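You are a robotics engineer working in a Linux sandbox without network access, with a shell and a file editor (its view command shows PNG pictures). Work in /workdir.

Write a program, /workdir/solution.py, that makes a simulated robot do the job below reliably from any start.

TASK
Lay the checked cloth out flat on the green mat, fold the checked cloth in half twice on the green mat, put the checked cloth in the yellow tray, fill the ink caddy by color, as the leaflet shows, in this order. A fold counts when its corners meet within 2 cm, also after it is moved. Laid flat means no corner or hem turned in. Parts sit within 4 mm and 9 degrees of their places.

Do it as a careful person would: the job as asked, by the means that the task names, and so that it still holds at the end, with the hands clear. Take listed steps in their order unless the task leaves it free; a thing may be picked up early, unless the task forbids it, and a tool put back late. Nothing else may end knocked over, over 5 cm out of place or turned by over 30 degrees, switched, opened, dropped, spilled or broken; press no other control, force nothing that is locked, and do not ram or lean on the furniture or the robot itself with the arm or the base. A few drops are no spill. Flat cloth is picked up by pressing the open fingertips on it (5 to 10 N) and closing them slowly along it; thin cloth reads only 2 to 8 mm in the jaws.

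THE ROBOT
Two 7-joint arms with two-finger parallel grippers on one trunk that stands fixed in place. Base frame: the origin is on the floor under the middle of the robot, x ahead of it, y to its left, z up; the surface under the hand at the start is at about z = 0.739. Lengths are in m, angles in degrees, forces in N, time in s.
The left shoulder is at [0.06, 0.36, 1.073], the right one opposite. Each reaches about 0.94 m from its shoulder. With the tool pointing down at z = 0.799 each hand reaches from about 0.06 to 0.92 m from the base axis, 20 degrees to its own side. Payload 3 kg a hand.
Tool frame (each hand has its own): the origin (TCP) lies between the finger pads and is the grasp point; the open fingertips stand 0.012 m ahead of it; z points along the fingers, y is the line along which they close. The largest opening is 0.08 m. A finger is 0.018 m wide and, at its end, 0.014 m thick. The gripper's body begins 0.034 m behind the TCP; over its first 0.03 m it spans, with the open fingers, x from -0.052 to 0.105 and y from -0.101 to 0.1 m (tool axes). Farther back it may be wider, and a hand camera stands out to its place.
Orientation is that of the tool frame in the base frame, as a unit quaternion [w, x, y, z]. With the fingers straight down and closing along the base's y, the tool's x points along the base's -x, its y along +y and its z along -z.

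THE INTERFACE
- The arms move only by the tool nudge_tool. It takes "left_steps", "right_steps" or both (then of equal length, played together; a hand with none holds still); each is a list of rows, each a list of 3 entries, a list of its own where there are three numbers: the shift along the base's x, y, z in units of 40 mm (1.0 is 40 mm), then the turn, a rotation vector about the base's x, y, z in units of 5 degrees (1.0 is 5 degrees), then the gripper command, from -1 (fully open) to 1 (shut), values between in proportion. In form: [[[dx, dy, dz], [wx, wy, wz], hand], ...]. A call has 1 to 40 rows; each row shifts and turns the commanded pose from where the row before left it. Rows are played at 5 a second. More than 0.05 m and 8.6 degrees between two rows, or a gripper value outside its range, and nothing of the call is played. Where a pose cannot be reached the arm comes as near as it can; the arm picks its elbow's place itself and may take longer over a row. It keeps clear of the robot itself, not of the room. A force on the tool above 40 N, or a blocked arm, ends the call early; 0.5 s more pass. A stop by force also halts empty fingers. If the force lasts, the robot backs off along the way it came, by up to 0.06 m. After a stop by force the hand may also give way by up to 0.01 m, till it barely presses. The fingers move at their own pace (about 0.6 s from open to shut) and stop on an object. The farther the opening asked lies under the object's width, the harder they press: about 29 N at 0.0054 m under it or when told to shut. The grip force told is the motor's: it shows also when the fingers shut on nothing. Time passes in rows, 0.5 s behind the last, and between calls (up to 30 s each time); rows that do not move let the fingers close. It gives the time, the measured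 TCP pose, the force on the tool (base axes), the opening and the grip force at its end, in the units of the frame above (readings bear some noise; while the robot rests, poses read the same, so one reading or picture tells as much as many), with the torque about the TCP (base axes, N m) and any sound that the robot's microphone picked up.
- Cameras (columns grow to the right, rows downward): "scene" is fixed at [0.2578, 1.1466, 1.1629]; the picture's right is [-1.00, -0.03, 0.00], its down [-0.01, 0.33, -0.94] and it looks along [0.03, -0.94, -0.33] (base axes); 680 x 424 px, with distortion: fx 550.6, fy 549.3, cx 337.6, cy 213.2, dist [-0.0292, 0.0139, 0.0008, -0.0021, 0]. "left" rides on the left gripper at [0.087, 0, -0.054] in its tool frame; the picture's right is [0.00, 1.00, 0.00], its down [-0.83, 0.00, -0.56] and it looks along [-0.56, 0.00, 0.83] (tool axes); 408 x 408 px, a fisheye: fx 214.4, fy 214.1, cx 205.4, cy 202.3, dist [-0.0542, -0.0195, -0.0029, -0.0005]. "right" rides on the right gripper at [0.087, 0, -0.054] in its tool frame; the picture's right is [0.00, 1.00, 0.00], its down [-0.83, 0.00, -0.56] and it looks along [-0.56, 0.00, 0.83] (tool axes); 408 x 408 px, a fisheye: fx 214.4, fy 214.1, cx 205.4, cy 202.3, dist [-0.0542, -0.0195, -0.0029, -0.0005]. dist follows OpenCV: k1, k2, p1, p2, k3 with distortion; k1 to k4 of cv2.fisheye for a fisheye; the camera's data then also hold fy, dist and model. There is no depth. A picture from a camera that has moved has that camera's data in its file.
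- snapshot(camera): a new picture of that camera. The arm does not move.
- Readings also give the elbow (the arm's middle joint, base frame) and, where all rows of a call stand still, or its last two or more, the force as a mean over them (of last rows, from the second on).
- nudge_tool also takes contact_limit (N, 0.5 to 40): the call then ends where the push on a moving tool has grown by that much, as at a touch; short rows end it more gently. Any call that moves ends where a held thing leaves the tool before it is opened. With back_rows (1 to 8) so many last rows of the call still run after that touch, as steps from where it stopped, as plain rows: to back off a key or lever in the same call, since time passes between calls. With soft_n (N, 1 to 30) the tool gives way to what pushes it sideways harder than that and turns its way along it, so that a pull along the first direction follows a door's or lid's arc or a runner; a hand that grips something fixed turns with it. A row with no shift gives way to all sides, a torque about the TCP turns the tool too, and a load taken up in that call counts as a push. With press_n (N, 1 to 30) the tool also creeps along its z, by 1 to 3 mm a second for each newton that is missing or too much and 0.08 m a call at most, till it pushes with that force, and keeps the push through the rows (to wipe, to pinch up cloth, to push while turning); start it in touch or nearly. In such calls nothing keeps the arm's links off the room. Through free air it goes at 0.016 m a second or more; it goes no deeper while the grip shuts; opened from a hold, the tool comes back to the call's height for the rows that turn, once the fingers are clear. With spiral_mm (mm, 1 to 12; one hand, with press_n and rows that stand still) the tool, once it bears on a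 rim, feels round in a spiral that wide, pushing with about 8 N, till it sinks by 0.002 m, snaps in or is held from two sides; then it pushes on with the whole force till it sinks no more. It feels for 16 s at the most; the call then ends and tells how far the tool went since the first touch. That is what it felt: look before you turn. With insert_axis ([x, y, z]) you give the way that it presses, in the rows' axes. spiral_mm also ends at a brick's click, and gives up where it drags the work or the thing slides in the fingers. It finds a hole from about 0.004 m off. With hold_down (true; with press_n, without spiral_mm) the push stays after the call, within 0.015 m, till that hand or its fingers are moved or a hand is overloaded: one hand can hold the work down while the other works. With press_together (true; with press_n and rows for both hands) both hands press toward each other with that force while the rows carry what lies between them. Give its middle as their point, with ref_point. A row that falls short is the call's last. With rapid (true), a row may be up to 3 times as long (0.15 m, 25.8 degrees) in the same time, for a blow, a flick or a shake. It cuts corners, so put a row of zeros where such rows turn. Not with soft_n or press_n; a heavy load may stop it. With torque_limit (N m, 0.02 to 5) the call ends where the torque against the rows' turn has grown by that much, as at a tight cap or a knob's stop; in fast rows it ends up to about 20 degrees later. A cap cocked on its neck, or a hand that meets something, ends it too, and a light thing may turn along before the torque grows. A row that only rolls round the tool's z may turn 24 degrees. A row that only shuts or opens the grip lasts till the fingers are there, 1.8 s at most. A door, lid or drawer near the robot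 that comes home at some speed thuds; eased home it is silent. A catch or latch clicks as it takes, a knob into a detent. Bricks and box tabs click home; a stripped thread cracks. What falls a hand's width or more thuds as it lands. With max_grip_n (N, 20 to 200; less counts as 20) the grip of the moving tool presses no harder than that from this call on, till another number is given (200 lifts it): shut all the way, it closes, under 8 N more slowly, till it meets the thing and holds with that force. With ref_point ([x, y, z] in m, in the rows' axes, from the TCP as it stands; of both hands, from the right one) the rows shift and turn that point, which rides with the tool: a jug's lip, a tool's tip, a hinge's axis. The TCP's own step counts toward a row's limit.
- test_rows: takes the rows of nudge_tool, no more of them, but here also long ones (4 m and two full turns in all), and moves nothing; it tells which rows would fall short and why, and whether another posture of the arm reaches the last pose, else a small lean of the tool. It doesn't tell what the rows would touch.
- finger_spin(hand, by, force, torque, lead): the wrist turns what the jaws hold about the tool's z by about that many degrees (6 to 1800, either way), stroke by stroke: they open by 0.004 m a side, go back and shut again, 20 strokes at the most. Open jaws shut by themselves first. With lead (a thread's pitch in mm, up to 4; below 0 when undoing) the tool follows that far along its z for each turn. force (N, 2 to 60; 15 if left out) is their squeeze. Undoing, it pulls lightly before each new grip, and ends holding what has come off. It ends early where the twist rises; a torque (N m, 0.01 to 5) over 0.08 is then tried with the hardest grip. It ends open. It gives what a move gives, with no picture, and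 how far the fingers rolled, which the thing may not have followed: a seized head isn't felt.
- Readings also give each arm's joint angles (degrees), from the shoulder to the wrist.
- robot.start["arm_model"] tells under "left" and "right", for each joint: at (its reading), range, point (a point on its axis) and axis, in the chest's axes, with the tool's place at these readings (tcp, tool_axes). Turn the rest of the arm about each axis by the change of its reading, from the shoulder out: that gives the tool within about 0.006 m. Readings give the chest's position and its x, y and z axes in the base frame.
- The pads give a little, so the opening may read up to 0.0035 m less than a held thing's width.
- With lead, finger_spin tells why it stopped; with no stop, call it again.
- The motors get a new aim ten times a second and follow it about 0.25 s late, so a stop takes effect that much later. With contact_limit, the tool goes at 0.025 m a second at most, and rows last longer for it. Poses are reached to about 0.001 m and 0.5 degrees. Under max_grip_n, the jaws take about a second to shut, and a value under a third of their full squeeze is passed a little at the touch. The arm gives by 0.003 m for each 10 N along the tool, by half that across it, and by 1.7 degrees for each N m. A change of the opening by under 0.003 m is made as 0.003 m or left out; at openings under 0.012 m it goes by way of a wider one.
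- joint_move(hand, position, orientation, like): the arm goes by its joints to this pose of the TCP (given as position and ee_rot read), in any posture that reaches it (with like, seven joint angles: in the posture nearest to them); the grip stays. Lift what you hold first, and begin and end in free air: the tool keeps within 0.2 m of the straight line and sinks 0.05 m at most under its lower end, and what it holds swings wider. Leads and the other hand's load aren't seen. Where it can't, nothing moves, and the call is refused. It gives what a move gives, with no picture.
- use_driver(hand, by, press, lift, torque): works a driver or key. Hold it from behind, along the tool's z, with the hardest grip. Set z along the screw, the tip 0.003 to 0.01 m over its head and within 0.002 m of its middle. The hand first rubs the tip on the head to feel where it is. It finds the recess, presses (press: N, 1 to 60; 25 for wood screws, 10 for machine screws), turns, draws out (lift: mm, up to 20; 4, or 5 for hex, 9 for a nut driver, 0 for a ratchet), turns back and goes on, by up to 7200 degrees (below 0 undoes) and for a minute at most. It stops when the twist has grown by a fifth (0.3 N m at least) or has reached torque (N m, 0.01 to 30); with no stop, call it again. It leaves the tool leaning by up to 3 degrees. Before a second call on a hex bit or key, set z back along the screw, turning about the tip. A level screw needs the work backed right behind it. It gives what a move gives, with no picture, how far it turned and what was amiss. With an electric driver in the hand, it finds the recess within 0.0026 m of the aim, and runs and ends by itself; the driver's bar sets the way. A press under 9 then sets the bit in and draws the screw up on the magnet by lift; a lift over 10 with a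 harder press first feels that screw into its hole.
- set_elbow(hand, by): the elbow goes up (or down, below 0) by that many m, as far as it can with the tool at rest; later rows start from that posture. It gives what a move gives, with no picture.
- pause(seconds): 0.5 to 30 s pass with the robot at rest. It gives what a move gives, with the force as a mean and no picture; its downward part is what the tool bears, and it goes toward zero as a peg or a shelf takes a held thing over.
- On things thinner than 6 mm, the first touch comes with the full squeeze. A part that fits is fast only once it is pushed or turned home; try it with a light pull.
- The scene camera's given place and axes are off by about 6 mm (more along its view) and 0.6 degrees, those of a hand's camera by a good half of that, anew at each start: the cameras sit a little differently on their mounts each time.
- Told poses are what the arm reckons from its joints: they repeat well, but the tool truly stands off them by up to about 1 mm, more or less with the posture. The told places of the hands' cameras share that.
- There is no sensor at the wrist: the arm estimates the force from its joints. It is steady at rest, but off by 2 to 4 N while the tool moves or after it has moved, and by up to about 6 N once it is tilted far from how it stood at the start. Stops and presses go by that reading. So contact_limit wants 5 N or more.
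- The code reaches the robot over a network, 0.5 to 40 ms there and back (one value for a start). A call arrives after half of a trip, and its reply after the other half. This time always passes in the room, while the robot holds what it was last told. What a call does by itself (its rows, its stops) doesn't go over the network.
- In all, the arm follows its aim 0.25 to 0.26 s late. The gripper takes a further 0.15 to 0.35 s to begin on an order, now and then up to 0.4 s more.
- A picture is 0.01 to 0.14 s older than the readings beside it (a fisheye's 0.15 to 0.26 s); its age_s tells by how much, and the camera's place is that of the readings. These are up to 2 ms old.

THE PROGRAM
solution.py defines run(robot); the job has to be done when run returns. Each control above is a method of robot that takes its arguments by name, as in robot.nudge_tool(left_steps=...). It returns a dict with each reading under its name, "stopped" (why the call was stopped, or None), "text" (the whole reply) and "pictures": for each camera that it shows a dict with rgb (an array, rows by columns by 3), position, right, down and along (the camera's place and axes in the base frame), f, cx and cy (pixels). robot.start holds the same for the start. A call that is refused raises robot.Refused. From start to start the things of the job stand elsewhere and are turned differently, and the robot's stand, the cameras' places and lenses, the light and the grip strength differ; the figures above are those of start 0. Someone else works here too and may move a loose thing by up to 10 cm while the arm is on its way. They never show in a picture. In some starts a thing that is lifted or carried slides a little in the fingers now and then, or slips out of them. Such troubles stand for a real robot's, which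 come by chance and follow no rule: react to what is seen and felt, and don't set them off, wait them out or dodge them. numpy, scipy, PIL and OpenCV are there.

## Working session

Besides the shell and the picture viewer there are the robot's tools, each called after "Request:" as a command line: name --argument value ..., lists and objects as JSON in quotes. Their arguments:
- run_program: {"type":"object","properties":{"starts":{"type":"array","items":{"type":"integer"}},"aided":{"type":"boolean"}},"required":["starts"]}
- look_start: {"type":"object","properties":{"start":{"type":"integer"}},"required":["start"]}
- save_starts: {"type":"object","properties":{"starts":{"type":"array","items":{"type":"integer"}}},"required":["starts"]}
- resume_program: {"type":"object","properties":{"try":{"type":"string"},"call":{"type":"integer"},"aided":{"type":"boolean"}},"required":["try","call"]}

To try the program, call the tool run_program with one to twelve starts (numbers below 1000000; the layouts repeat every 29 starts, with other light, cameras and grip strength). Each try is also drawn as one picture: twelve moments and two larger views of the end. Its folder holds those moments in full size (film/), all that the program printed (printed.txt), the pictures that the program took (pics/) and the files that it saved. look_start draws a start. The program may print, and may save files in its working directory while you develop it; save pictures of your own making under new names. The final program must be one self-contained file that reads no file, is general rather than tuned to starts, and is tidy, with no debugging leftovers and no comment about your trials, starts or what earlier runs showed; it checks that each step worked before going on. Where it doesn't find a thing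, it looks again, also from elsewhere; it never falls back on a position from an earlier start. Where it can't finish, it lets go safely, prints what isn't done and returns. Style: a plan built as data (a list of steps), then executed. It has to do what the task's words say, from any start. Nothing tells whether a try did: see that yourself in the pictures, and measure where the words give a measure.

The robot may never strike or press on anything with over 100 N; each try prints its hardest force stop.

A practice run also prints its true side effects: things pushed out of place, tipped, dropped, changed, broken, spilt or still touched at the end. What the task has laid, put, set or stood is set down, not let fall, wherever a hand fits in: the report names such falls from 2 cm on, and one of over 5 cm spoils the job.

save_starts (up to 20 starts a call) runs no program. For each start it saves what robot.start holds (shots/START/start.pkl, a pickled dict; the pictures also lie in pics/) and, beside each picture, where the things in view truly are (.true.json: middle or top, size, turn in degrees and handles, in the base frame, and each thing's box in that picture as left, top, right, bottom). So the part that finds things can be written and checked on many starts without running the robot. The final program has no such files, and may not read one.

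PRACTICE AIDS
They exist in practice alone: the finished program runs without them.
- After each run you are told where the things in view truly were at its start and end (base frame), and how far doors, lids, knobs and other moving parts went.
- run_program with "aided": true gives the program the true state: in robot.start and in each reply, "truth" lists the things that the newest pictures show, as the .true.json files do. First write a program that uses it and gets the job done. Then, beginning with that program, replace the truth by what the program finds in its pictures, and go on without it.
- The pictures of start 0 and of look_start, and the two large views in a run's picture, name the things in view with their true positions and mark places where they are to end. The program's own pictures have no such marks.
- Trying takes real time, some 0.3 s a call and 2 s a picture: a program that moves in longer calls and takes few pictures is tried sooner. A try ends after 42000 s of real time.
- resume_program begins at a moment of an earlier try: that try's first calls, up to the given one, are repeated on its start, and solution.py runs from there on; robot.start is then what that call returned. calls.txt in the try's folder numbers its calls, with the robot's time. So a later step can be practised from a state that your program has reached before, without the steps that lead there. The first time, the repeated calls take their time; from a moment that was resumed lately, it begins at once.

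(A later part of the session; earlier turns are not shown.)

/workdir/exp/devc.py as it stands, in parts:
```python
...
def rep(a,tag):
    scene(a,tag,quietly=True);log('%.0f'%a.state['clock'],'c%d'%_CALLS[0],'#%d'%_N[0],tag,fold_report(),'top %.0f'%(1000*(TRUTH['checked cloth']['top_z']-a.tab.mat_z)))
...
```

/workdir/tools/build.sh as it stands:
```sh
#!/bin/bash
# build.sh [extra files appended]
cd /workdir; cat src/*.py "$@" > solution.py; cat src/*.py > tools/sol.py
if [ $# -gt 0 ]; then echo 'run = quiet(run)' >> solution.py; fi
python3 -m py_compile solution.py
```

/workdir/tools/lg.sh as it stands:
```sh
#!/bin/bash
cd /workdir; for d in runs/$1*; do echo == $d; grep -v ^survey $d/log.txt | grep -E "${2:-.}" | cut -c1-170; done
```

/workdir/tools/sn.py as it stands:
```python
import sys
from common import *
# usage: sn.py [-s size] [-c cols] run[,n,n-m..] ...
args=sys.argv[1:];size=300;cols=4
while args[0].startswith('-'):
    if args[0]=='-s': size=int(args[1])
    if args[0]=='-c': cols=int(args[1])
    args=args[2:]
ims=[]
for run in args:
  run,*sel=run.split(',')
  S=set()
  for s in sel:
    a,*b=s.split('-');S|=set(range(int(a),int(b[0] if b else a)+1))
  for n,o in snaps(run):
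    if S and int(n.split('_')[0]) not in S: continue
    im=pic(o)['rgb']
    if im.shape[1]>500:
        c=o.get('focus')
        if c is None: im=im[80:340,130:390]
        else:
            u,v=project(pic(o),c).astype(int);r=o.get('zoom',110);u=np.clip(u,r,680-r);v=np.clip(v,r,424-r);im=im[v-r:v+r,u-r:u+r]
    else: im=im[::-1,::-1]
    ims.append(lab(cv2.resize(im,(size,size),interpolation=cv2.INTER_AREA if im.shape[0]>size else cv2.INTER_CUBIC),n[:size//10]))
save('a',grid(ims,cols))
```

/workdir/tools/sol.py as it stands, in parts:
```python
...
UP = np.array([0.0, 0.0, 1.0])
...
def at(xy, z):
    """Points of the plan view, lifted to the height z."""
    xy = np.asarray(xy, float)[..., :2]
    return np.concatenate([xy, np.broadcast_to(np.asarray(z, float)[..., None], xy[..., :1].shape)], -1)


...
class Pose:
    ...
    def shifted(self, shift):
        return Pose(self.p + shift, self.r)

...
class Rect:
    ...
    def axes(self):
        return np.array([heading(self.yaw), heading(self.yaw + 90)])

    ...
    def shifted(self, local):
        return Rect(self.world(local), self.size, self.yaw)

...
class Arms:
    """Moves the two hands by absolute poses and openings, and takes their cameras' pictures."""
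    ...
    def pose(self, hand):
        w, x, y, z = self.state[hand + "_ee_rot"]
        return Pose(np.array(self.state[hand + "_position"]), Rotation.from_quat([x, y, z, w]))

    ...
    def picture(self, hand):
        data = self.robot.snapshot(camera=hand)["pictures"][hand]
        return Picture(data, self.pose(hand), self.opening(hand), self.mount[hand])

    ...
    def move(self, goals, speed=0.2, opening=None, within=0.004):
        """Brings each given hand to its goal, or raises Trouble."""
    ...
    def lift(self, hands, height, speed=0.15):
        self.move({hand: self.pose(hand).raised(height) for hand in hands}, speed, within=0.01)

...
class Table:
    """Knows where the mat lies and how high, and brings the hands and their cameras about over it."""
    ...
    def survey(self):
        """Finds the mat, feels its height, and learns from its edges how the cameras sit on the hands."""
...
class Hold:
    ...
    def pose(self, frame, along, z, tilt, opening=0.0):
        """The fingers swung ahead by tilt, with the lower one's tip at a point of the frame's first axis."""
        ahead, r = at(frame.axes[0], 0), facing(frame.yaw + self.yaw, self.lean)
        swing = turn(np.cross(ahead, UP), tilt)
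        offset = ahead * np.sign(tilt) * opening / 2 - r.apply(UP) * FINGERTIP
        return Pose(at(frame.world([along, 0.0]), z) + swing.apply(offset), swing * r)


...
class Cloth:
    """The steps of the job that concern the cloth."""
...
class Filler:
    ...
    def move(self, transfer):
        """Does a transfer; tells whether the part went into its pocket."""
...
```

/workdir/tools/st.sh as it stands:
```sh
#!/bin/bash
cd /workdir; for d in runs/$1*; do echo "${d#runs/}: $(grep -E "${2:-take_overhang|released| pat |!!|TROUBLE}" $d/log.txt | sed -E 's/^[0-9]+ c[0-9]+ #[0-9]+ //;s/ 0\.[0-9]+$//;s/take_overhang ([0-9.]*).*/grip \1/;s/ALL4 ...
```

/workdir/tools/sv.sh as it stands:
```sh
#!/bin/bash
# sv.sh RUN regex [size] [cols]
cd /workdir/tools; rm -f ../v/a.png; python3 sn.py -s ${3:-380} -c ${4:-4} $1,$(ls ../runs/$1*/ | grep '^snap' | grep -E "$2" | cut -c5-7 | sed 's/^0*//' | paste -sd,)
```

```bash
cd /workdir && tools/st.sh 091; cat runs/091_start1/log.txt | cut -c1-170; ls runs/091_start1; cat runs/091_start3/log.txt | tail -22 | cut -c1-170
```

```text
091_start0: pat HALF (11,1,-2 -2,-2,-1) top 14|grip 2.8|rel 12 top 29|pat 14 (5,3,-2 5,11,-7 7,0,-9) top 20|grip 4.2|rel 15 top 27|pat 15 (6,-2,-1 14,-4,-5 6,-6,-10) top 27
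091_start1: pat HALF (8,3,-2 -3,-6,-1) top 11|grip 2.5|rel 48 top 81|pat 34 (8,4,-2 -26,2,-1 -21,-6,-3) top 16|grip 2.7
091_start11: pat HALF (8,5,-2 -2,-7,-1) top 14|grip 2.7|rel 12 top 28|pat 18 (0,4,-4 -1,17,-5 4,9,-7) top 18|grip 4.5|rel 21 top 22|pat 21 (5,-4,-3 20,-1,-5 10,-4,-7) top 22
091_start2: pat HALF (8,3,-1 -1,-2,-1) top 13|grip 2.7|rel 13 top 24|pat 11 (6,4,-2 -4,4,-6 1,-4,-7) top 18|grip 4.3|rel 11 top 22|pat 12 (3,-6,-2 9,1,-7 0,-3,-8) top 23
091_start3: pat HALF (7,6,-2 -4,-2,-1) top 12|grip 2.7|rel 18 top 22|pat 17 (12,6,-4 -4,1,-5 2,-5,-7) top 18|   !! 270.3 land.move.glide left hand out of reach, approached as far |   !! 271.0 land.move.glide left hand out of reach, approached as far |   !! 273.2 land.touch_down.glide left hand out of reach, approached a
091_start5: pat HALF (11,2,-2 -1,-4,-1) top 15|grip 2.9|rel 13 top 28|pat 13 (1,1,-2 6,5,-6 8,-6,-8) top 19|grip 4.7|rel 12 top 22|pat 12 (2,-1,-1 8,-6,-6 4,-4,-7) top 22
091_start7: pat HALF (11,5,-2 6,2,-1) top 12|grip 2.5|rel 16 top 35|pat 19 (13,13,-4 -2,12,-9 4,2,-11) top 22|grip 4.2|rel 17 top 29|pat 17 (10,-13,-3 14,1,-9 1,-4,-11) top 29
091_start9: pat HALF (9,-1,-1 -8,-3,0) top 18|grip 2.7|rel 16 top 28|pat 18 (12,0,-3 15,4,-8 15,-5,-9) top 19|grip 4.5|rel 19 top 26|pat 19 (-1,-13,-3 4,-17,-8 -5,-15,-9) top 26
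survey Rect(centre=array([0.4927, 0.154 ]), size=array([0.3679, 0.4079]), yaw=np.float64(2.6590672724774818)) 0.7339 {'left': array([ 0.0006,  0.0001,  0.0037, -0.0021, -
   sight [12] at [-76,331] size [220,297] yaw 0.5 area 0.73 gaps [4,3,4,3]
67 c42 #13 slide sides [295, 302, 302, 302] top 4 1.0
   sight [14, 15] at [-51,22] size [269,301] yaw 2.2 area 0.90 gaps [8,10,2,3]
87 c56 #16 slide sides [302, 303, 304, 300] top 4 1.0
   sight [17, 18] at [5,29] size [301,301] yaw -1.3 area 1.01 gaps [6,5,1,2]
   sight [19] at [3,44] size [298,265] yaw -1.5 area 0.79 gaps [2,5,57,73]
   sight [20] at [5,19] size [301,278] yaw -1.8 area 0.82 gaps [70,61,1,4]
117 c75 #21 pinch 2.1 2.1 sides [258, 303, 265, 300] top 31 0.89
129 c81 #22 let_go HALF [[8,3,-2],[-5,-6,-1]] top 16 0.52
148 c88 #23 pat HALF [[8,3,-2],[-3,-6,-1]] top 11 0.52
   hold right 90 0 -0.03 -22
   sight [24, 25] at [24,32] size [151,297] yaw 0.8 area 0.50 gaps [0,5,2,4]
166 c100 #26 slide HALF [[4,-8,-2],[-5,3,-6]] top 13 0.52
   sight [27] at [-58,-23] size [254,151] yaw 1.4 area 0.43 gaps [4,3,4,2]
   follow [-3,4] 0.9
187 c114 #28 take_overhang 2.5 HALF [[4,-8,-2],[-4,3,0]] top 34 0.5
   tilt 30
196 c120 #31 released ALL4 48 [[4,1,3],[-4,-5,-41],[0,-12,-43]] top 81
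216 c127 #32 pat ALL4 34 [[8,4,-2],[-26,2,-1],[-21,-6,-3]] top 16 0.3
   hold left -90 0 -0.09 20
   sight [35] at [43,-17] size [162,146] yaw 2.9 area 0.27 gaps [1,4,3,4]
242 c142 #36 slide ALL4 33 [[-2,-9,-7],[20,14,1],[12,16,-2]] top 18 0.3
   sight [37] at [-121,-86] size [147,166] yaw -43.6 area 0.25 gaps [6,4,46,2]
   follow [2,2] 0.8
260 c155 #38 take_overhang 2.7 ALL4 47 [[0,-8,-2],[0,17,-37],[-8,19,-39]] top 39 0.29
   tilt 30
calls.txt
crash.txt
film
film.png
log.txt
moves.txt
pics
printed.txt
snap001_l_survey.find_mat.pkl
snap002_r_survey.find_mat.pkl
snap003_r__sv.survey.pkl
snap004_r__sv.survey.pkl
snap005_r__sv.survey.pkl
snap006_r__sv.survey.pkl
snap007_l__sv.survey.pkl
snap008_l__sv.survey.pkl
snap009_l__sv.survey.pkl
snap010_l__sv.survey.pkl
snap011_r_find_edge.pkl
snap012_l_lay_flat.look.pkl
snap013_s_slide.pkl
snap014_l_look_at_mat.look.pkl
snap015_l_look_at_mat.look.pkl
snap016_s_slide.pkl
snap017_l_look_at_mat.look.pkl
snap018_l_look_at_mat.look.pkl
snap019_l_fold_once.pkl
snap020_r_fold_once.pkl
snap021_s_pinch.pkl
snap022_s_let_go.pkl
snap023_s_pat.pkl
snap024_l_fold_again.look.pkl
snap025_l_fold_again.look.pkl
snap026_s_slide.pkl
snap027_l_over_edge.look.pkl
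snap028_s_take_overhang.pkl
snap029_r_fold_again._t.pkl
snap030_r_fold_again.pkl
snap031_s_released.pkl
snap032_s_pat.pkl
snap033_l_stow.find_tray.pkl
snap034_l_stow.find_tray.pkl
snap035_l_stow.look.pkl
snap036_s_slide.pkl
snap037_l_over_edge.look.pkl
snap038_s_take_overhang.pkl
snap039_l_stow._t.pkl
solution.py
120 c74 #19 slide 11.6 11.9 sides [304, 302, 301, 297] top 6 1.0
   sight [20, 21] at [-1,32] size [302,300] yaw -1.1 area 1.01 gaps [4,4,2,0]
   sight [22] at [0,47] size [303,261] yaw -1.1 area 0.89 gaps [4,6,1,20]
   sight [23] at [-1,-4] size [304,225] yaw -0.9 area 0.75 gaps [29,2,1,2]
156 c94 #24 pinch 2.0 2.0 sides [263, 303, 265, 298] top 29 0.9
167 c100 #25 let_go HALF [[6,5,-2],[-6,-3,0]] top 18 0.51
186 c107 #26 pat HALF [[7,6,-2],[-4,-2,-1]] top 12 0.52
   hold right 90 0 -0.06 -12
   sight [27, 28] at [-57,31] size [151,295] yaw 0.3 area 0.50 gaps [1,6,1,2]
209 c119 #29 slide HALF [[6,-6,-2],[-1,3,-3]] top 13 0.51
   sight [30] at [-59,-53] size [252,152] yaw 2.4 area 0.43 gaps [5,4,6,2]
   follow [0,7] 2.1
227 c132 #31 take_overhang 2.7 HALF [[6,-6,-2],[1,3,-2]] top 36 0.5
   tilt 30
236 c138 #34 released ALL4 18 [[7,1,-3],[-11,-3,-4],[-5,-10,-6]] top 22
250 c144 #35 pat ALL4 17 [[12,6,-4],[-4,1,-5],[2,-5,-7]] top 18 0.28
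   hold left -90 0 0.00 20
   sight [38] at [-2,-57] size [157,147] yaw 6.5 area 0.26 gaps [1,11,8,3]
   !! 270.3 land.move.glide left hand out of reach, approached as far as the arm can: row 2 (row 2: the arm is stretched; short by 0.009 m
   !! 271.0 land.move.glide left hand out of reach, approached as far as the arm can: row 1 (row 1: the arm is stretched; short by 0.005 m
   !! 273.2 land.touch_down.glide left hand out of reach, approached as far as the arm can: row 4 (row 4: the arm is stretched; short by 0.004 m
273 c160 #39 slide ALL4 18 [[12,6,-4],[-5,0,-5],[1,-6,-7]] top 17 0.28
```

```bash
cd /workdir/tools && python3 sn.py -s 480 -c 3 091_start1,29-32 091_start0,30-33 2>&1 | tail -3; ls ../runs/091_start0 | grep -E 'fold_again|released'
```

```text
snap024_l_fold_again.look.pkl
snap025_l_fold_again.look.pkl
snap029_r_fold_again._t.pkl
snap030_r_fold_again.pkl
snap031_s_released.pkl
snap044_s_released.pkl
```

View /workdir/v/a.png

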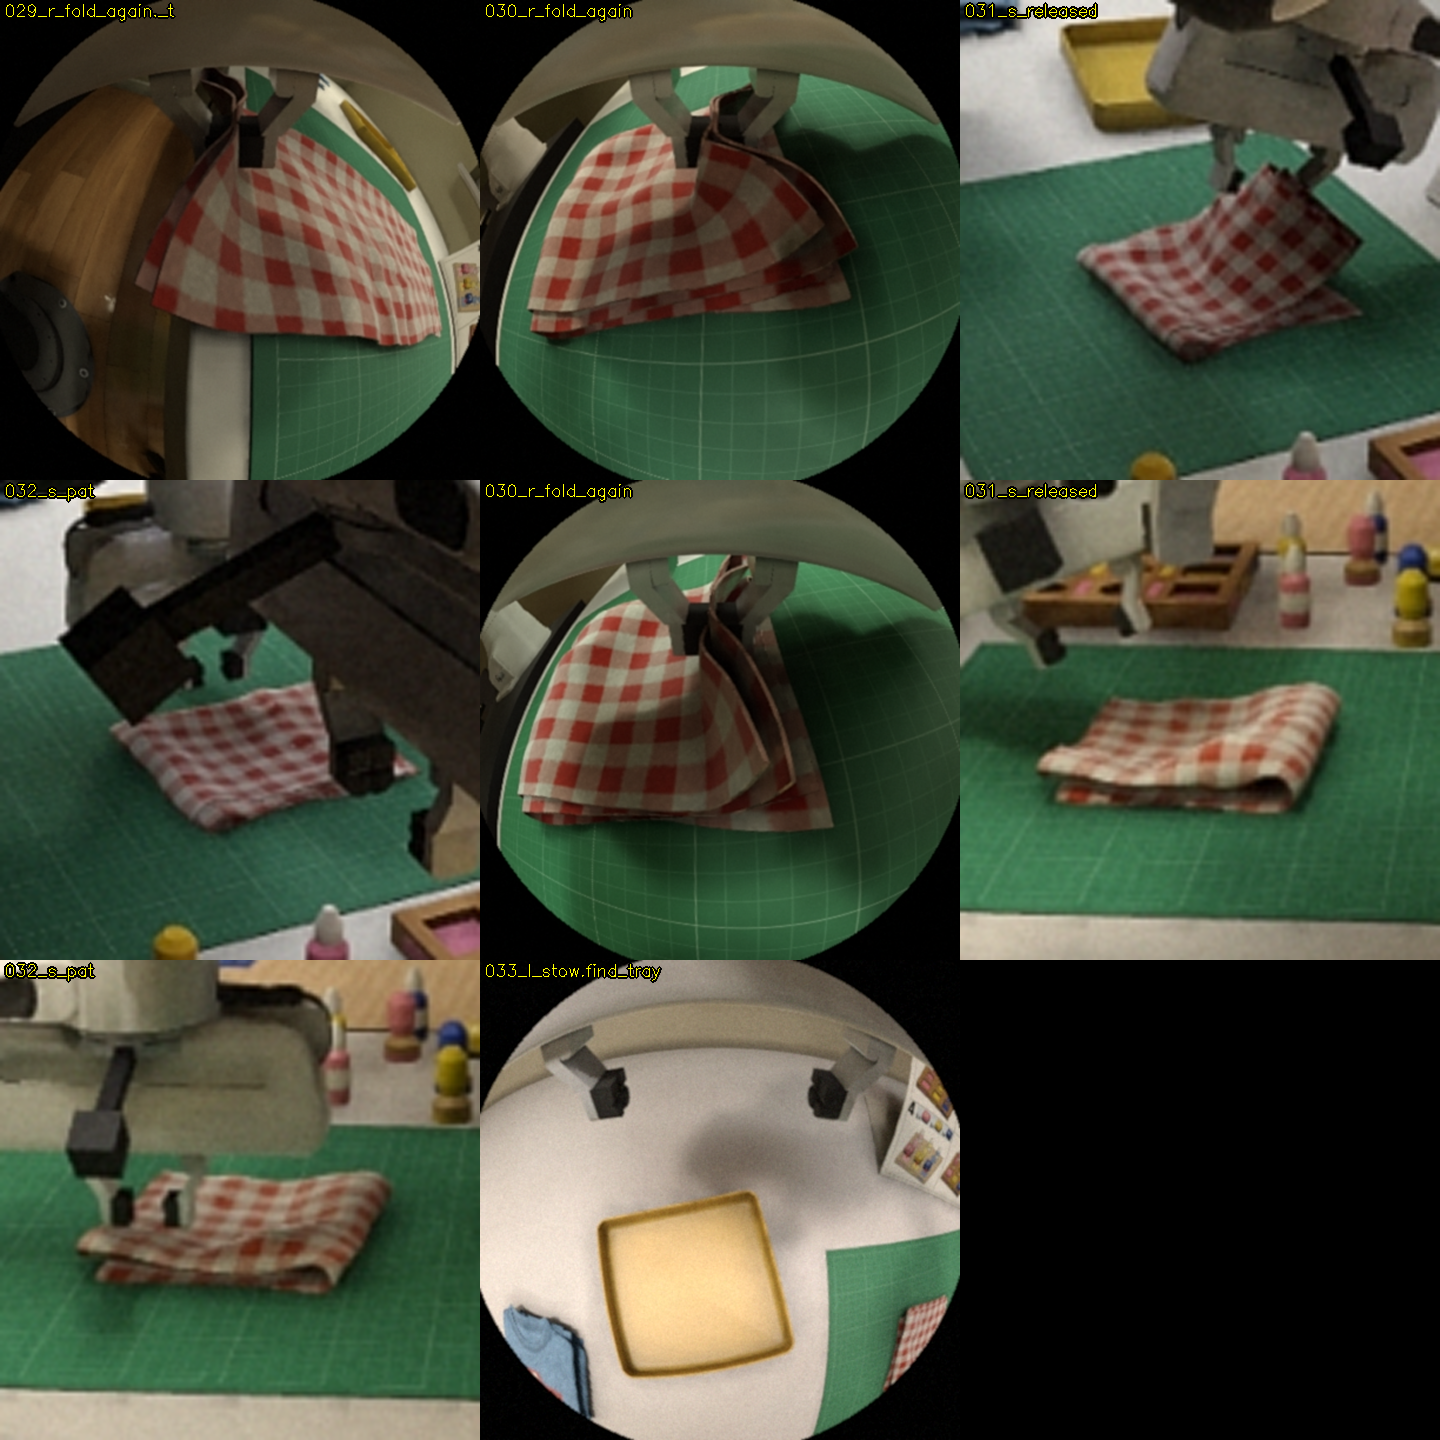

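```bash
cd /workdir && sed -n 108,124p runs/091_start1/calls.txt | cut -c1-150; grep -n 'take_overhang\|fold_again' runs/091_start1/moves.txt | tail -22 | cut -c1-260
```

```text
108 179.6 s nudge_tool
109 181.1 s nudge_tool
110 182.2 s nudge_tool
111 183.5 s nudge_tool
112 184.4 s nudge_tool
113 187.1 s nudge_tool
114 187.1 s snapshot
115 187.1 s snapshot
116 192.5 s nudge_tool
117 192.5 s snapshot
118 194.4 s nudge_tool
119 195.7 s nudge_tool
120 195.7 s snapshot
121 196.7 s nudge_tool
122 200.2 s nudge_tool
123 204.3 s nudge_tool
124 205.6 s nudge_tool
78:177.2 175 take_overhang.travel.move.glide {} ('right', 15, array([0.2941, 0.1144, 0.8419]), array([0.2942, 0.1147, 0.8416]), '0.3', 0.08, 0.2, [1.8, 1.9, 1.6], [32.3, 22.4, 31.9, 132.1, -61.0, 32.7, 21.4]) []
79:178.5 176 take_overhang.travel.move.glide {} ('right', 4, array([0.2941, 0.1144, 0.8078]), array([0.2941, 0.114 , 0.8077]), '0.4', 0.08, 0.1, [-0.9, 3.0, 2.7], [35.1, 27.3, 28.5, 130.3, -68.2, 31.8, 27.2]) []
80:179.6 176 _w.take_overhang.move.glide {} ('right', 3, array([0.2891, 0.1141, 0.7832]), array([0.2886, 0.1136, 0.783 ]), '0.4', 0.08, 0.1, [-0.7, 3.8, 2.6], [43.2, 30.1, 23.5, 129.2, -84.0, 37.0, 45.3]) []
81:181.1 177 _w.take_overhang.move.glide {} ('right', 5, array([0.2891, 0.1141, 0.7352]), array([0.2892, 0.1146, 0.7354]), '0.4', 0.08, 0.1, [1.2, 2.4, 0.8], [45.2, 37.6, 21.0, 125.2, -90.3, 37.2, 50.8]) []
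82:182.2 178 _w.take_overhang.move.glide {} ('right', 3, array([0.3093, 0.1154, 0.7352]), array([0.3101, 0.1154, 0.7346]), '0.5', 0.08, 0.1, [-1.7, 3.8, 0.1], [43.9, 38.4, 20.1, 123.6, -90.2, 36.1, 47.8]) []
83:183.5 180 _w.take_overhang.move.glide {} ('right', 4, array([0.3139, 0.1157, 0.7652]), array([0.3135, 0.1157, 0.7652]), '0.2', 0.08, 0.1, [-0.4, 4.1, -0.3], [42.5, 33.8, 21.5, 125.8, -86.0, 36.1, 44.1]) []
84:184.4 182 _w.take_overhang.move.glide {} ('right', 2, array([0.3239, 0.1163, 0.7752]), array([0.3238, 0.1156, 0.7755]), '0.2', 0.08, 0.1, [-1.1, 1.6, 0.1], [41.5, 32.6, 21.5, 125.8, -84.7, 35.6, 41.8]) []
85:187.1 188 fold_again._t._w.take_overhang {} ('right', 11, array([0.2893, 0.1141, 0.7552]), array([0.2897, 0.1146, 0.7551]), '0.5', 0.0025, 34.9, [1.7, 4.0, 0.8], [44.7, 34.5, 21.7, 126.8, -88.2, 37.2, 48.6]) []
86:192.5 203 _w.run.fold_again.carry {} ('right', 24, array([0.5298, 0.1291, 0.756 ]), array([0.5304, 0.1295, 0.7572]), '0.3', 0.0027, 34.8, [0.2, -0.5, 2.9], [18.3, 65.7, 36.0, 72.2, -21.1, 68.5, -41.7]) []
87:194.4 209 <module>._w.run.fold_again {} ('right', 7, array([0.5512, 0.1305, 0.7634]), array([0.5502, 0.13  , 0.7624]), '0.2', 0.0395, 0.0, [1.1, 0.7, 0.6], [19.4, 67.7, 35.4, 66.4, -21.0, 71.5, -43.2]) []
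88:195.7 212 fold_again.lift.move.glide {} ('right', 4, array([0.5502, 0.13  , 0.8124]), array([0.5497, 0.1301, 0.8125]), '0.0', 0.0397, 0.1, [0.8, 0.1, -0.6], [18.1, 62.4, 36.8, 68.9, -19.5, 74.4, -42.6]) []
93:216.4 233 run.fold_again._w.pat {} ('left', 49, array([0.524 , 0.1939, 0.7783]), array([0.5241, 0.1939, 0.7783]), '0.3', 0.0197, 0.0, [1.5, -1.0, 0.2], [12.6, 25.0, 5.9, 137.1, -7.2, 18.2, -61.6]) []
106:250.7 282 take_overhang.travel.move.glide {} ('left', 15, array([0.295 , 0.0533, 0.8419]), array([0.2948, 0.0537, 0.8422]), '0.1', 0.0798, 0.0, [1.4, 0.9, 0.3], [24.0, 3.0, 25.3, 157.7, -68.3, 18.5, 27.9]) []
107:252.0 283 take_overhang.travel.move.glide {} ('left', 4, array([0.295 , 0.0533, 0.8078]), array([0.2954, 0.0536, 0.8069]), '0.1', 0.0798, 0.2, [1.9, -1.0, 0.0], [24.9, 11.5, 23.2, 153.6, -83.1, 20.1, 41.0]) []
108:253.1 283 _w.take_overhang.move.glide {} ('left', 3, array([0.29  , 0.053 , 0.7832]), array([0.29  , 0.0531, 0.7838]), '0.3', 0.0798, 0.1, [1.1, 0.7, 1.5], [30.2, 16.3, 23.7, 152.0, -98.8, 31.3, 61.0]) []
109:254.6 285 _w.take_overhang.move.glide {} ('left', 5, array([0.29  , 0.053 , 0.7352]), array([0.2903, 0.0524, 0.7355]), '0.4', 0.0798, 0.1, [1.9, 2.8, 0.8], [31.3, 26.8, 22.2, 147.4, -108.2, 35.3, 69.0]) []
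110:255.5 287 _w.take_overhang.move.glide {} ('left', 2, array([0.3102, 0.0542, 0.7352]), array([0.3095, 0.0551, 0.7347]), '0.6', 0.0798, 0.1, [1.3, 2.6, 0.3], [29.8, 27.4, 20.9, 146.1, -110.9, 34.3, 69.0]) []
111:256.8 289 _w.take_overhang.move.glide {} ('left', 4, array([0.3167, 0.0546, 0.7652]), array([0.3174, 0.054 , 0.7656]), '0.4', 0.0798, 0.1, [0.5, 3.9, -0.2], [28.8, 21.3, 21.3, 148.1, -104.2, 31.6, 62.0]) []
112:257.8 291 _w.take_overhang.move.glide {} ('left', 2, array([0.3267, 0.0552, 0.7752]), array([0.3263, 0.055 , 0.7751]), '0.2', 0.0798, 0.0, [1.8, 1.0, 0.7], [28.0, 19.7, 20.9, 148.2, -103.7, 30.4, 60.0]) []
113:260.5 297 stow._t._w.take_overhang {} ('left', 11, array([0.2921, 0.0531, 0.7552]), array([0.2926, 0.0528, 0.7555]), '0.3', 0.0027, 35.0, [3.5, 1.5, 1.8], [30.7, 22.6, 22.9, 149.2, -105.3, 33.9, 66.5]) []
```

```bash
cd /workdir && cat > exp/e46.py <<'E'
def run(robot):
    a=Arms(robot);t=Table(a);t.survey();c=Cloth(t);h='right'
    p=a.pose(h);ahead=at(t.mat.axes[0],0)
    a.picture(h)
    for k,(d,o) in enumerate(((0.006,0.012),(0.02,0.04),(0.035,0.06),(0.05,0.08))):
        a.move({h:p.shifted(ahead*d+UP*o*0.17)},0.03,opening=o)
        a.picture(h);rep(a,'o%d'%k)
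    a.lift([h],0.05);a.picture(h);rep(a,'up')
E
tools/build.sh exp/dev.py exp/devc.py exp/e46.py
```

```text
(no output)
```

Request:
resume_program --try "091_start1" --call 117 --aided true

```text
start 1: the program ran to its end; ended at 199 s after 16 calls; force stops 0; side effects: none; picture: runs/092_start1/film.png
truly, at the start (base frame, m): checked cloth middle [0.368, 0.483, 0.728], its own corners [[0.255, 0.632, 0.669], [0.271, 0.331, 0.674], [0.52, 0.344, 0.736], [0.498, 0.645, 0.734]], 88% lying open; green mat top [0.493, 0.154, 0.735], turned -87.0 degrees; yellow tray top [0.636, 0.489, 0.737], turned -98.0 degrees; pink ink cube middle [0.346, -0.169, 0.744], turned 147.0 degrees; pink dauber middle [0.404, -0.158, 0.759], turned 121.0 degrees; pink ink refill middle [0.467, -0.12, 0.763], turned -83.0 degrees; yellow ink cube middle [0.329, -0.251, 0.744], turned -7.0 degrees; yellow dauber middle [0.39, -0.102, 0.759], turned -155.0 degrees; yellow ink refill middle [0.459, -0.168, 0.763], turned -171.0 degrees; blue ink cube middle [0.455, -0.219, 0.744], turned 49.0 degrees; blue dauber middle [0.397, -0.262, 0.759], turned -72.0 degrees; blue ink refill middle [0.464, -0.279, 0.763], turned -136.0 degrees; yellow tray middle [0.636, 0.489, 0.747], turned -98.0 degrees; oak ink caddy middle [0.605, -0.166, 0.744], turned -87.0 degrees; folded blue baby t-shirt middle [0.462, 0.747, 0.762]
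truly, at the end (base frame, m): checked cloth middle [0.494, 0.132, 0.74], its own corners [[0.573, 0.066, 0.736], [0.571, 0.071, 0.742], [0.577, 0.075, 0.74], [0.568, 0.073, 0.738]], 26% lying open; green mat top [0.493, 0.154, 0.735], turned -87.0 degrees; yellow tray top [0.636, 0.489, 0.737], turned -98.0 degrees; pink ink cube middle [0.346, -0.169, 0.744], turned 147.0 degrees; pink dauber middle [0.404, -0.158, 0.759], turned 121.0 degrees; pink ink refill middle [0.467, -0.12, 0.763], turned -83.0 degrees; yellow ink cube middle [0.329, -0.251, 0.744], turned -7.0 degrees; yellow dauber middle [0.39, -0.102, 0.759], turned -155.0 degrees; yellow ink refill middle [0.459, -0.168, 0.763], turned -171.0 degrees; blue ink cube middle [0.455, -0.219, 0.744], turned 49.0 degrees; blue dauber middle [0.397, -0.262, 0.759], turned -72.0 degrees; blue ink refill middle [0.464, -0.279, 0.763], turned -136.0 degrees; ink caddy leaflet middle [0.83, 0.009, 0.866], turned -85.0 degrees; oak ink caddy middle [0.605, -0.166, 0.744], turned -87.0 degrees; folded blue baby t-shirt middle [0.462, 0.747, 0.762]; folded blue baby t-shirt middle [0.457, 0.741, 0.743]
```

```bash
cd /workdir && tools/lg.sh 092; tools/sv.sh 092 '_r_' 500 3
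```

```text
== runs/092_start1
194 c4 #3 o0 ALL4 16 [[6,-2,-1],[-2,-6,-7],[2,-13,-9]] top 36
196 c7 #5 o1 ALL4 11 [[6,4,-2],[-3,2,-4],[2,-5,-6]] top 25
197 c10 #7 o2 ALL4 11 [[6,4,-2],[-3,2,-4],[2,-5,-6]] top 25
198 c13 #9 o3 ALL4 11 [[6,4,-2],[-3,2,-4],[2,-5,-6]] top 25
199 c16 #11 up ALL4 11 [[6,4,-2],[-3,2,-4],[2,-5,-6]] top 25
```

View /workdir/v/a.png

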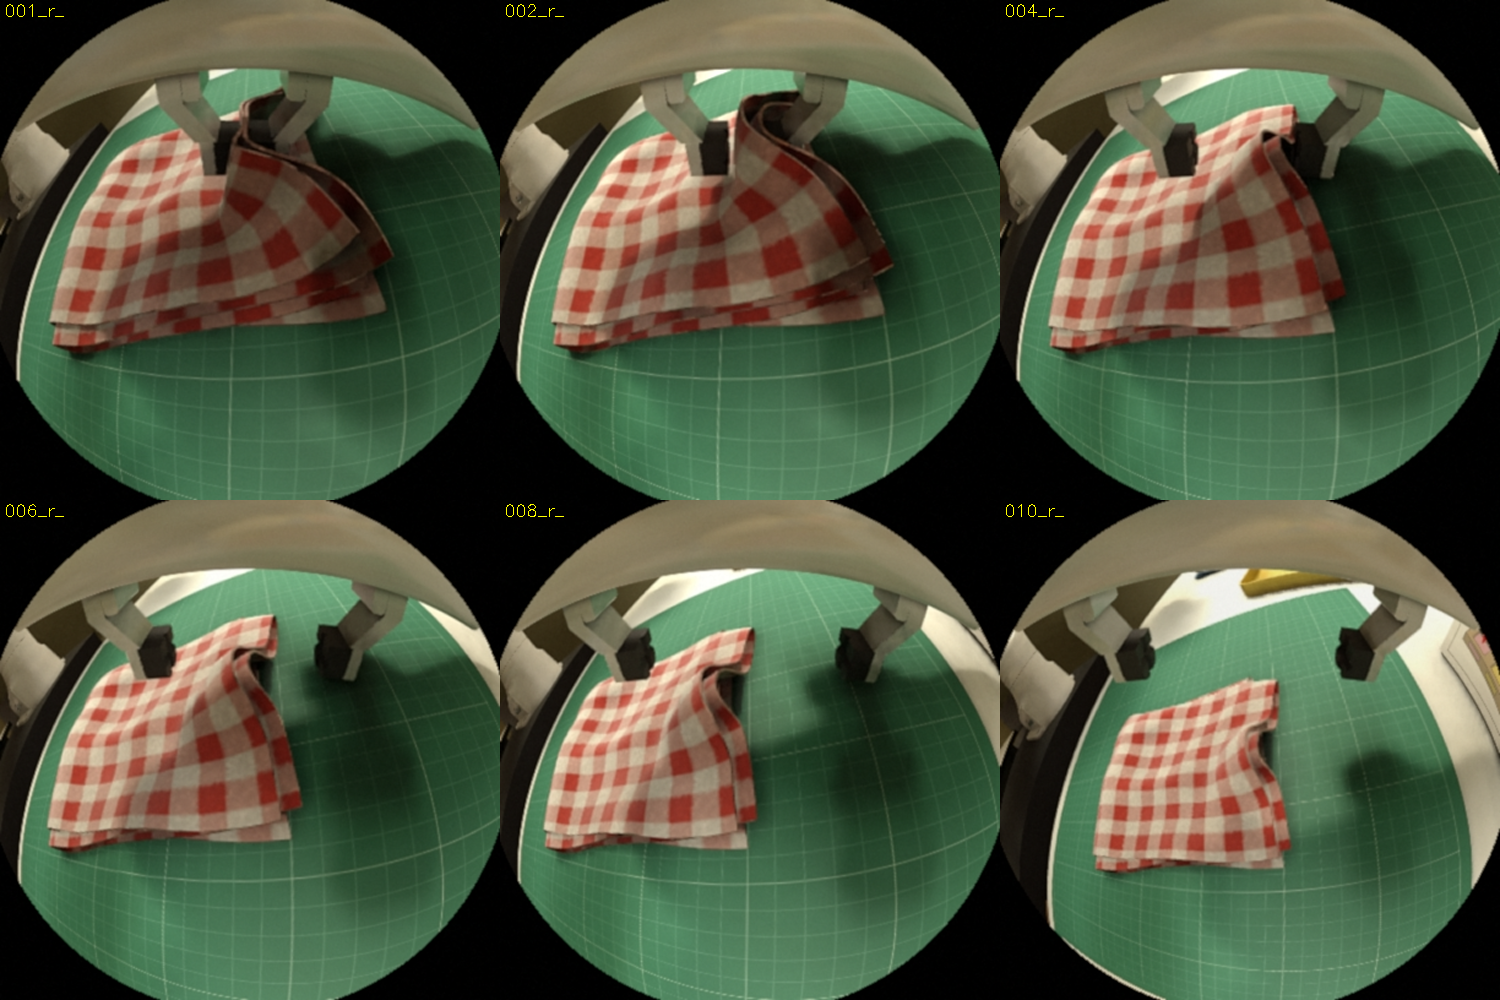

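```bash
cd /workdir && for d in runs/091*; do echo $d $(grep -E 'sight.*area 0\.(2|5|4)' $d/log.txt | sed -E 's/.*size (\[[0-9,]+\]).*area (.*)/\1 \2/' | paste -sd'|'); done; cat tools/sn.py | head -50; ls runs/091_start0 | grep stow; ls tools
```

```text
runs/091_start0 [153,299] 0.51 gaps [1,4,3,3]|[257,153] 0.44 gaps [3,1,6,2]|[154,151] 0.26 gaps [3,8,4,3]|[150,155] 0.24 gaps [8,1,46,2]|[142,143] 0.23 gaps [1,1,11,3]|[143,154] 0.24 gaps [1,12,11,1]
runs/091_start1 [151,297] 0.50 gaps [0,5,2,4]|[254,151] 0.43 gaps [4,3,4,2]|[162,146] 0.27 gaps [1,4,3,4]|[147,166] 0.25 gaps [6,4,46,2]
runs/091_start11 [149,296] 0.49 gaps [3,6,0,3]|[255,149] 0.42 gaps [2,3,5,1]|[151,149] 0.25 gaps [1,9,3,2]|[148,153] 0.23 gaps [7,0,43,2]|[135,149] 0.22 gaps [4,20,2,0]|[135,150] 0.23 gaps [4,21,1,1]
runs/091_start2 [151,296] 0.50 gaps [2,4,2,3]|[259,152] 0.44 gaps [4,3,5,2]|[154,149] 0.26 gaps [4,7,2,4]|[146,153] 0.23 gaps [8,1,43,2]|[145,158] 0.25 gaps [7,1,9,2]|[143,156] 0.25 gaps [6,1,7,2]
runs/091_start3 [151,295] 0.50 gaps [1,6,1,2]|[252,152] 0.43 gaps [5,4,6,2]|[157,147] 0.26 gaps [1,11,8,3]
runs/091_start5 [152,298] 0.50 gaps [1,5,2,3]|[254,152] 0.43 gaps [3,2,6,2]|[150,150] 0.25 gaps [3,6,2,1]|[149,152] 0.23 gaps [6,2,46,2]|[140,133] 0.21 gaps [4,1,6,1]|[140,132] 0.21 gaps [3,1,6,1]
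runs/091_start7 [151,297] 0.50 gaps [3,5,2,4]|[258,152] 0.44 gaps [4,3,6,3]|[161,153] 0.27 gaps [2,9,5,9]|[151,161] 0.25 gaps [8,2,44,0]|[151,144] 0.24 gaps [12,1,8,3]|[150,144] 0.24 gaps [12,1,7,3]
runs/091_start9 [153,296] 0.51 gaps [0,4,1,3]|[256,151] 0.43 gaps [2,3,7,1]|[148,152] 0.25 gaps [2,6,2,1]|[150,149] 0.23 gaps [7,2,46,3]|[152,146] 0.25 gaps [5,7,3,1]|[152,145] 0.25 gaps [6,8,4,1]
import sys
from common import *
# usage: sn.py [-s size] [-c cols] run[,n,n-m..] ...
args=sys.argv[1:];size=300;cols=4
while args[0].startswith('-'):
    if args[0]=='-s': size=int(args[1])
    if args[0]=='-c': cols=int(args[1])
    args=args[2:]
ims=[]
for run in args:
  run,*sel=run.split(',')
  S=set()
  for s in sel:
    a,*b=s.split('-');S|=set(range(int(a),int(b[0] if b else a)+1))
  for n,o in snaps(run):
    if S and int(n.split('_')[0]) not in S: continue
    im=pic(o)['rgb']
    if im.shape[1]>500:
        c=o.get('focus')
        if c is None: im=im[80:340,130:390]
        else:
            u,v=project(pic(o),c).astype(int);r=o.get('zoom',110);u=np.clip(u,r,680-r);v=np.clip(v,r,424-r);im=im[v-r:v+r,u-r:u+r]
    else: im=im[::-1,::-1]
    ims.append(lab(cv2.resize(im,(size,size),interpolation=cv2.INTER_AREA if im.shape[0]>size else cv2.INTER_CUBIC),n[:size//10]))
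save('a',grid(ims,cols))
snap033_l_stow.find_tray.pkl
snap034_l_stow.find_tray.pkl
snap035_l_stow.look.pkl
snap039_l_stow._t.pkl
snap041_l_stow.pkl
snap043_l_stow.pkl
snap045_l_stow.look.pkl
snap047_l_stow.look.pkl
build.sh
c1.py
c10.py
c2.py
c3.py
c4.py
c5.py
c6.py
c7.py
c8.py
c9.py
common.py
cs.py
ed.py
fm.py
h.py
h2.py
lg.sh
pv.py
sn.py
sol.py
st.sh
sv.sh
t1.py
t10.py
t2.py
t3.py
t4.py
t5.py
t9.py
z1.py
z2.py
zm.py
```

```bash
cd /workdir/tools && python3 sn.py -s 380 -c 4 $(for s in 0 2 5 7 9 11; do echo 091_start$s,$(ls ../runs/091_start$s | grep -E '^snap.*_[lr]_stow.pkl' | cut -c5-7 | sed 's/^0*//' | paste -sd,); done)
```

```text
(no output)
```

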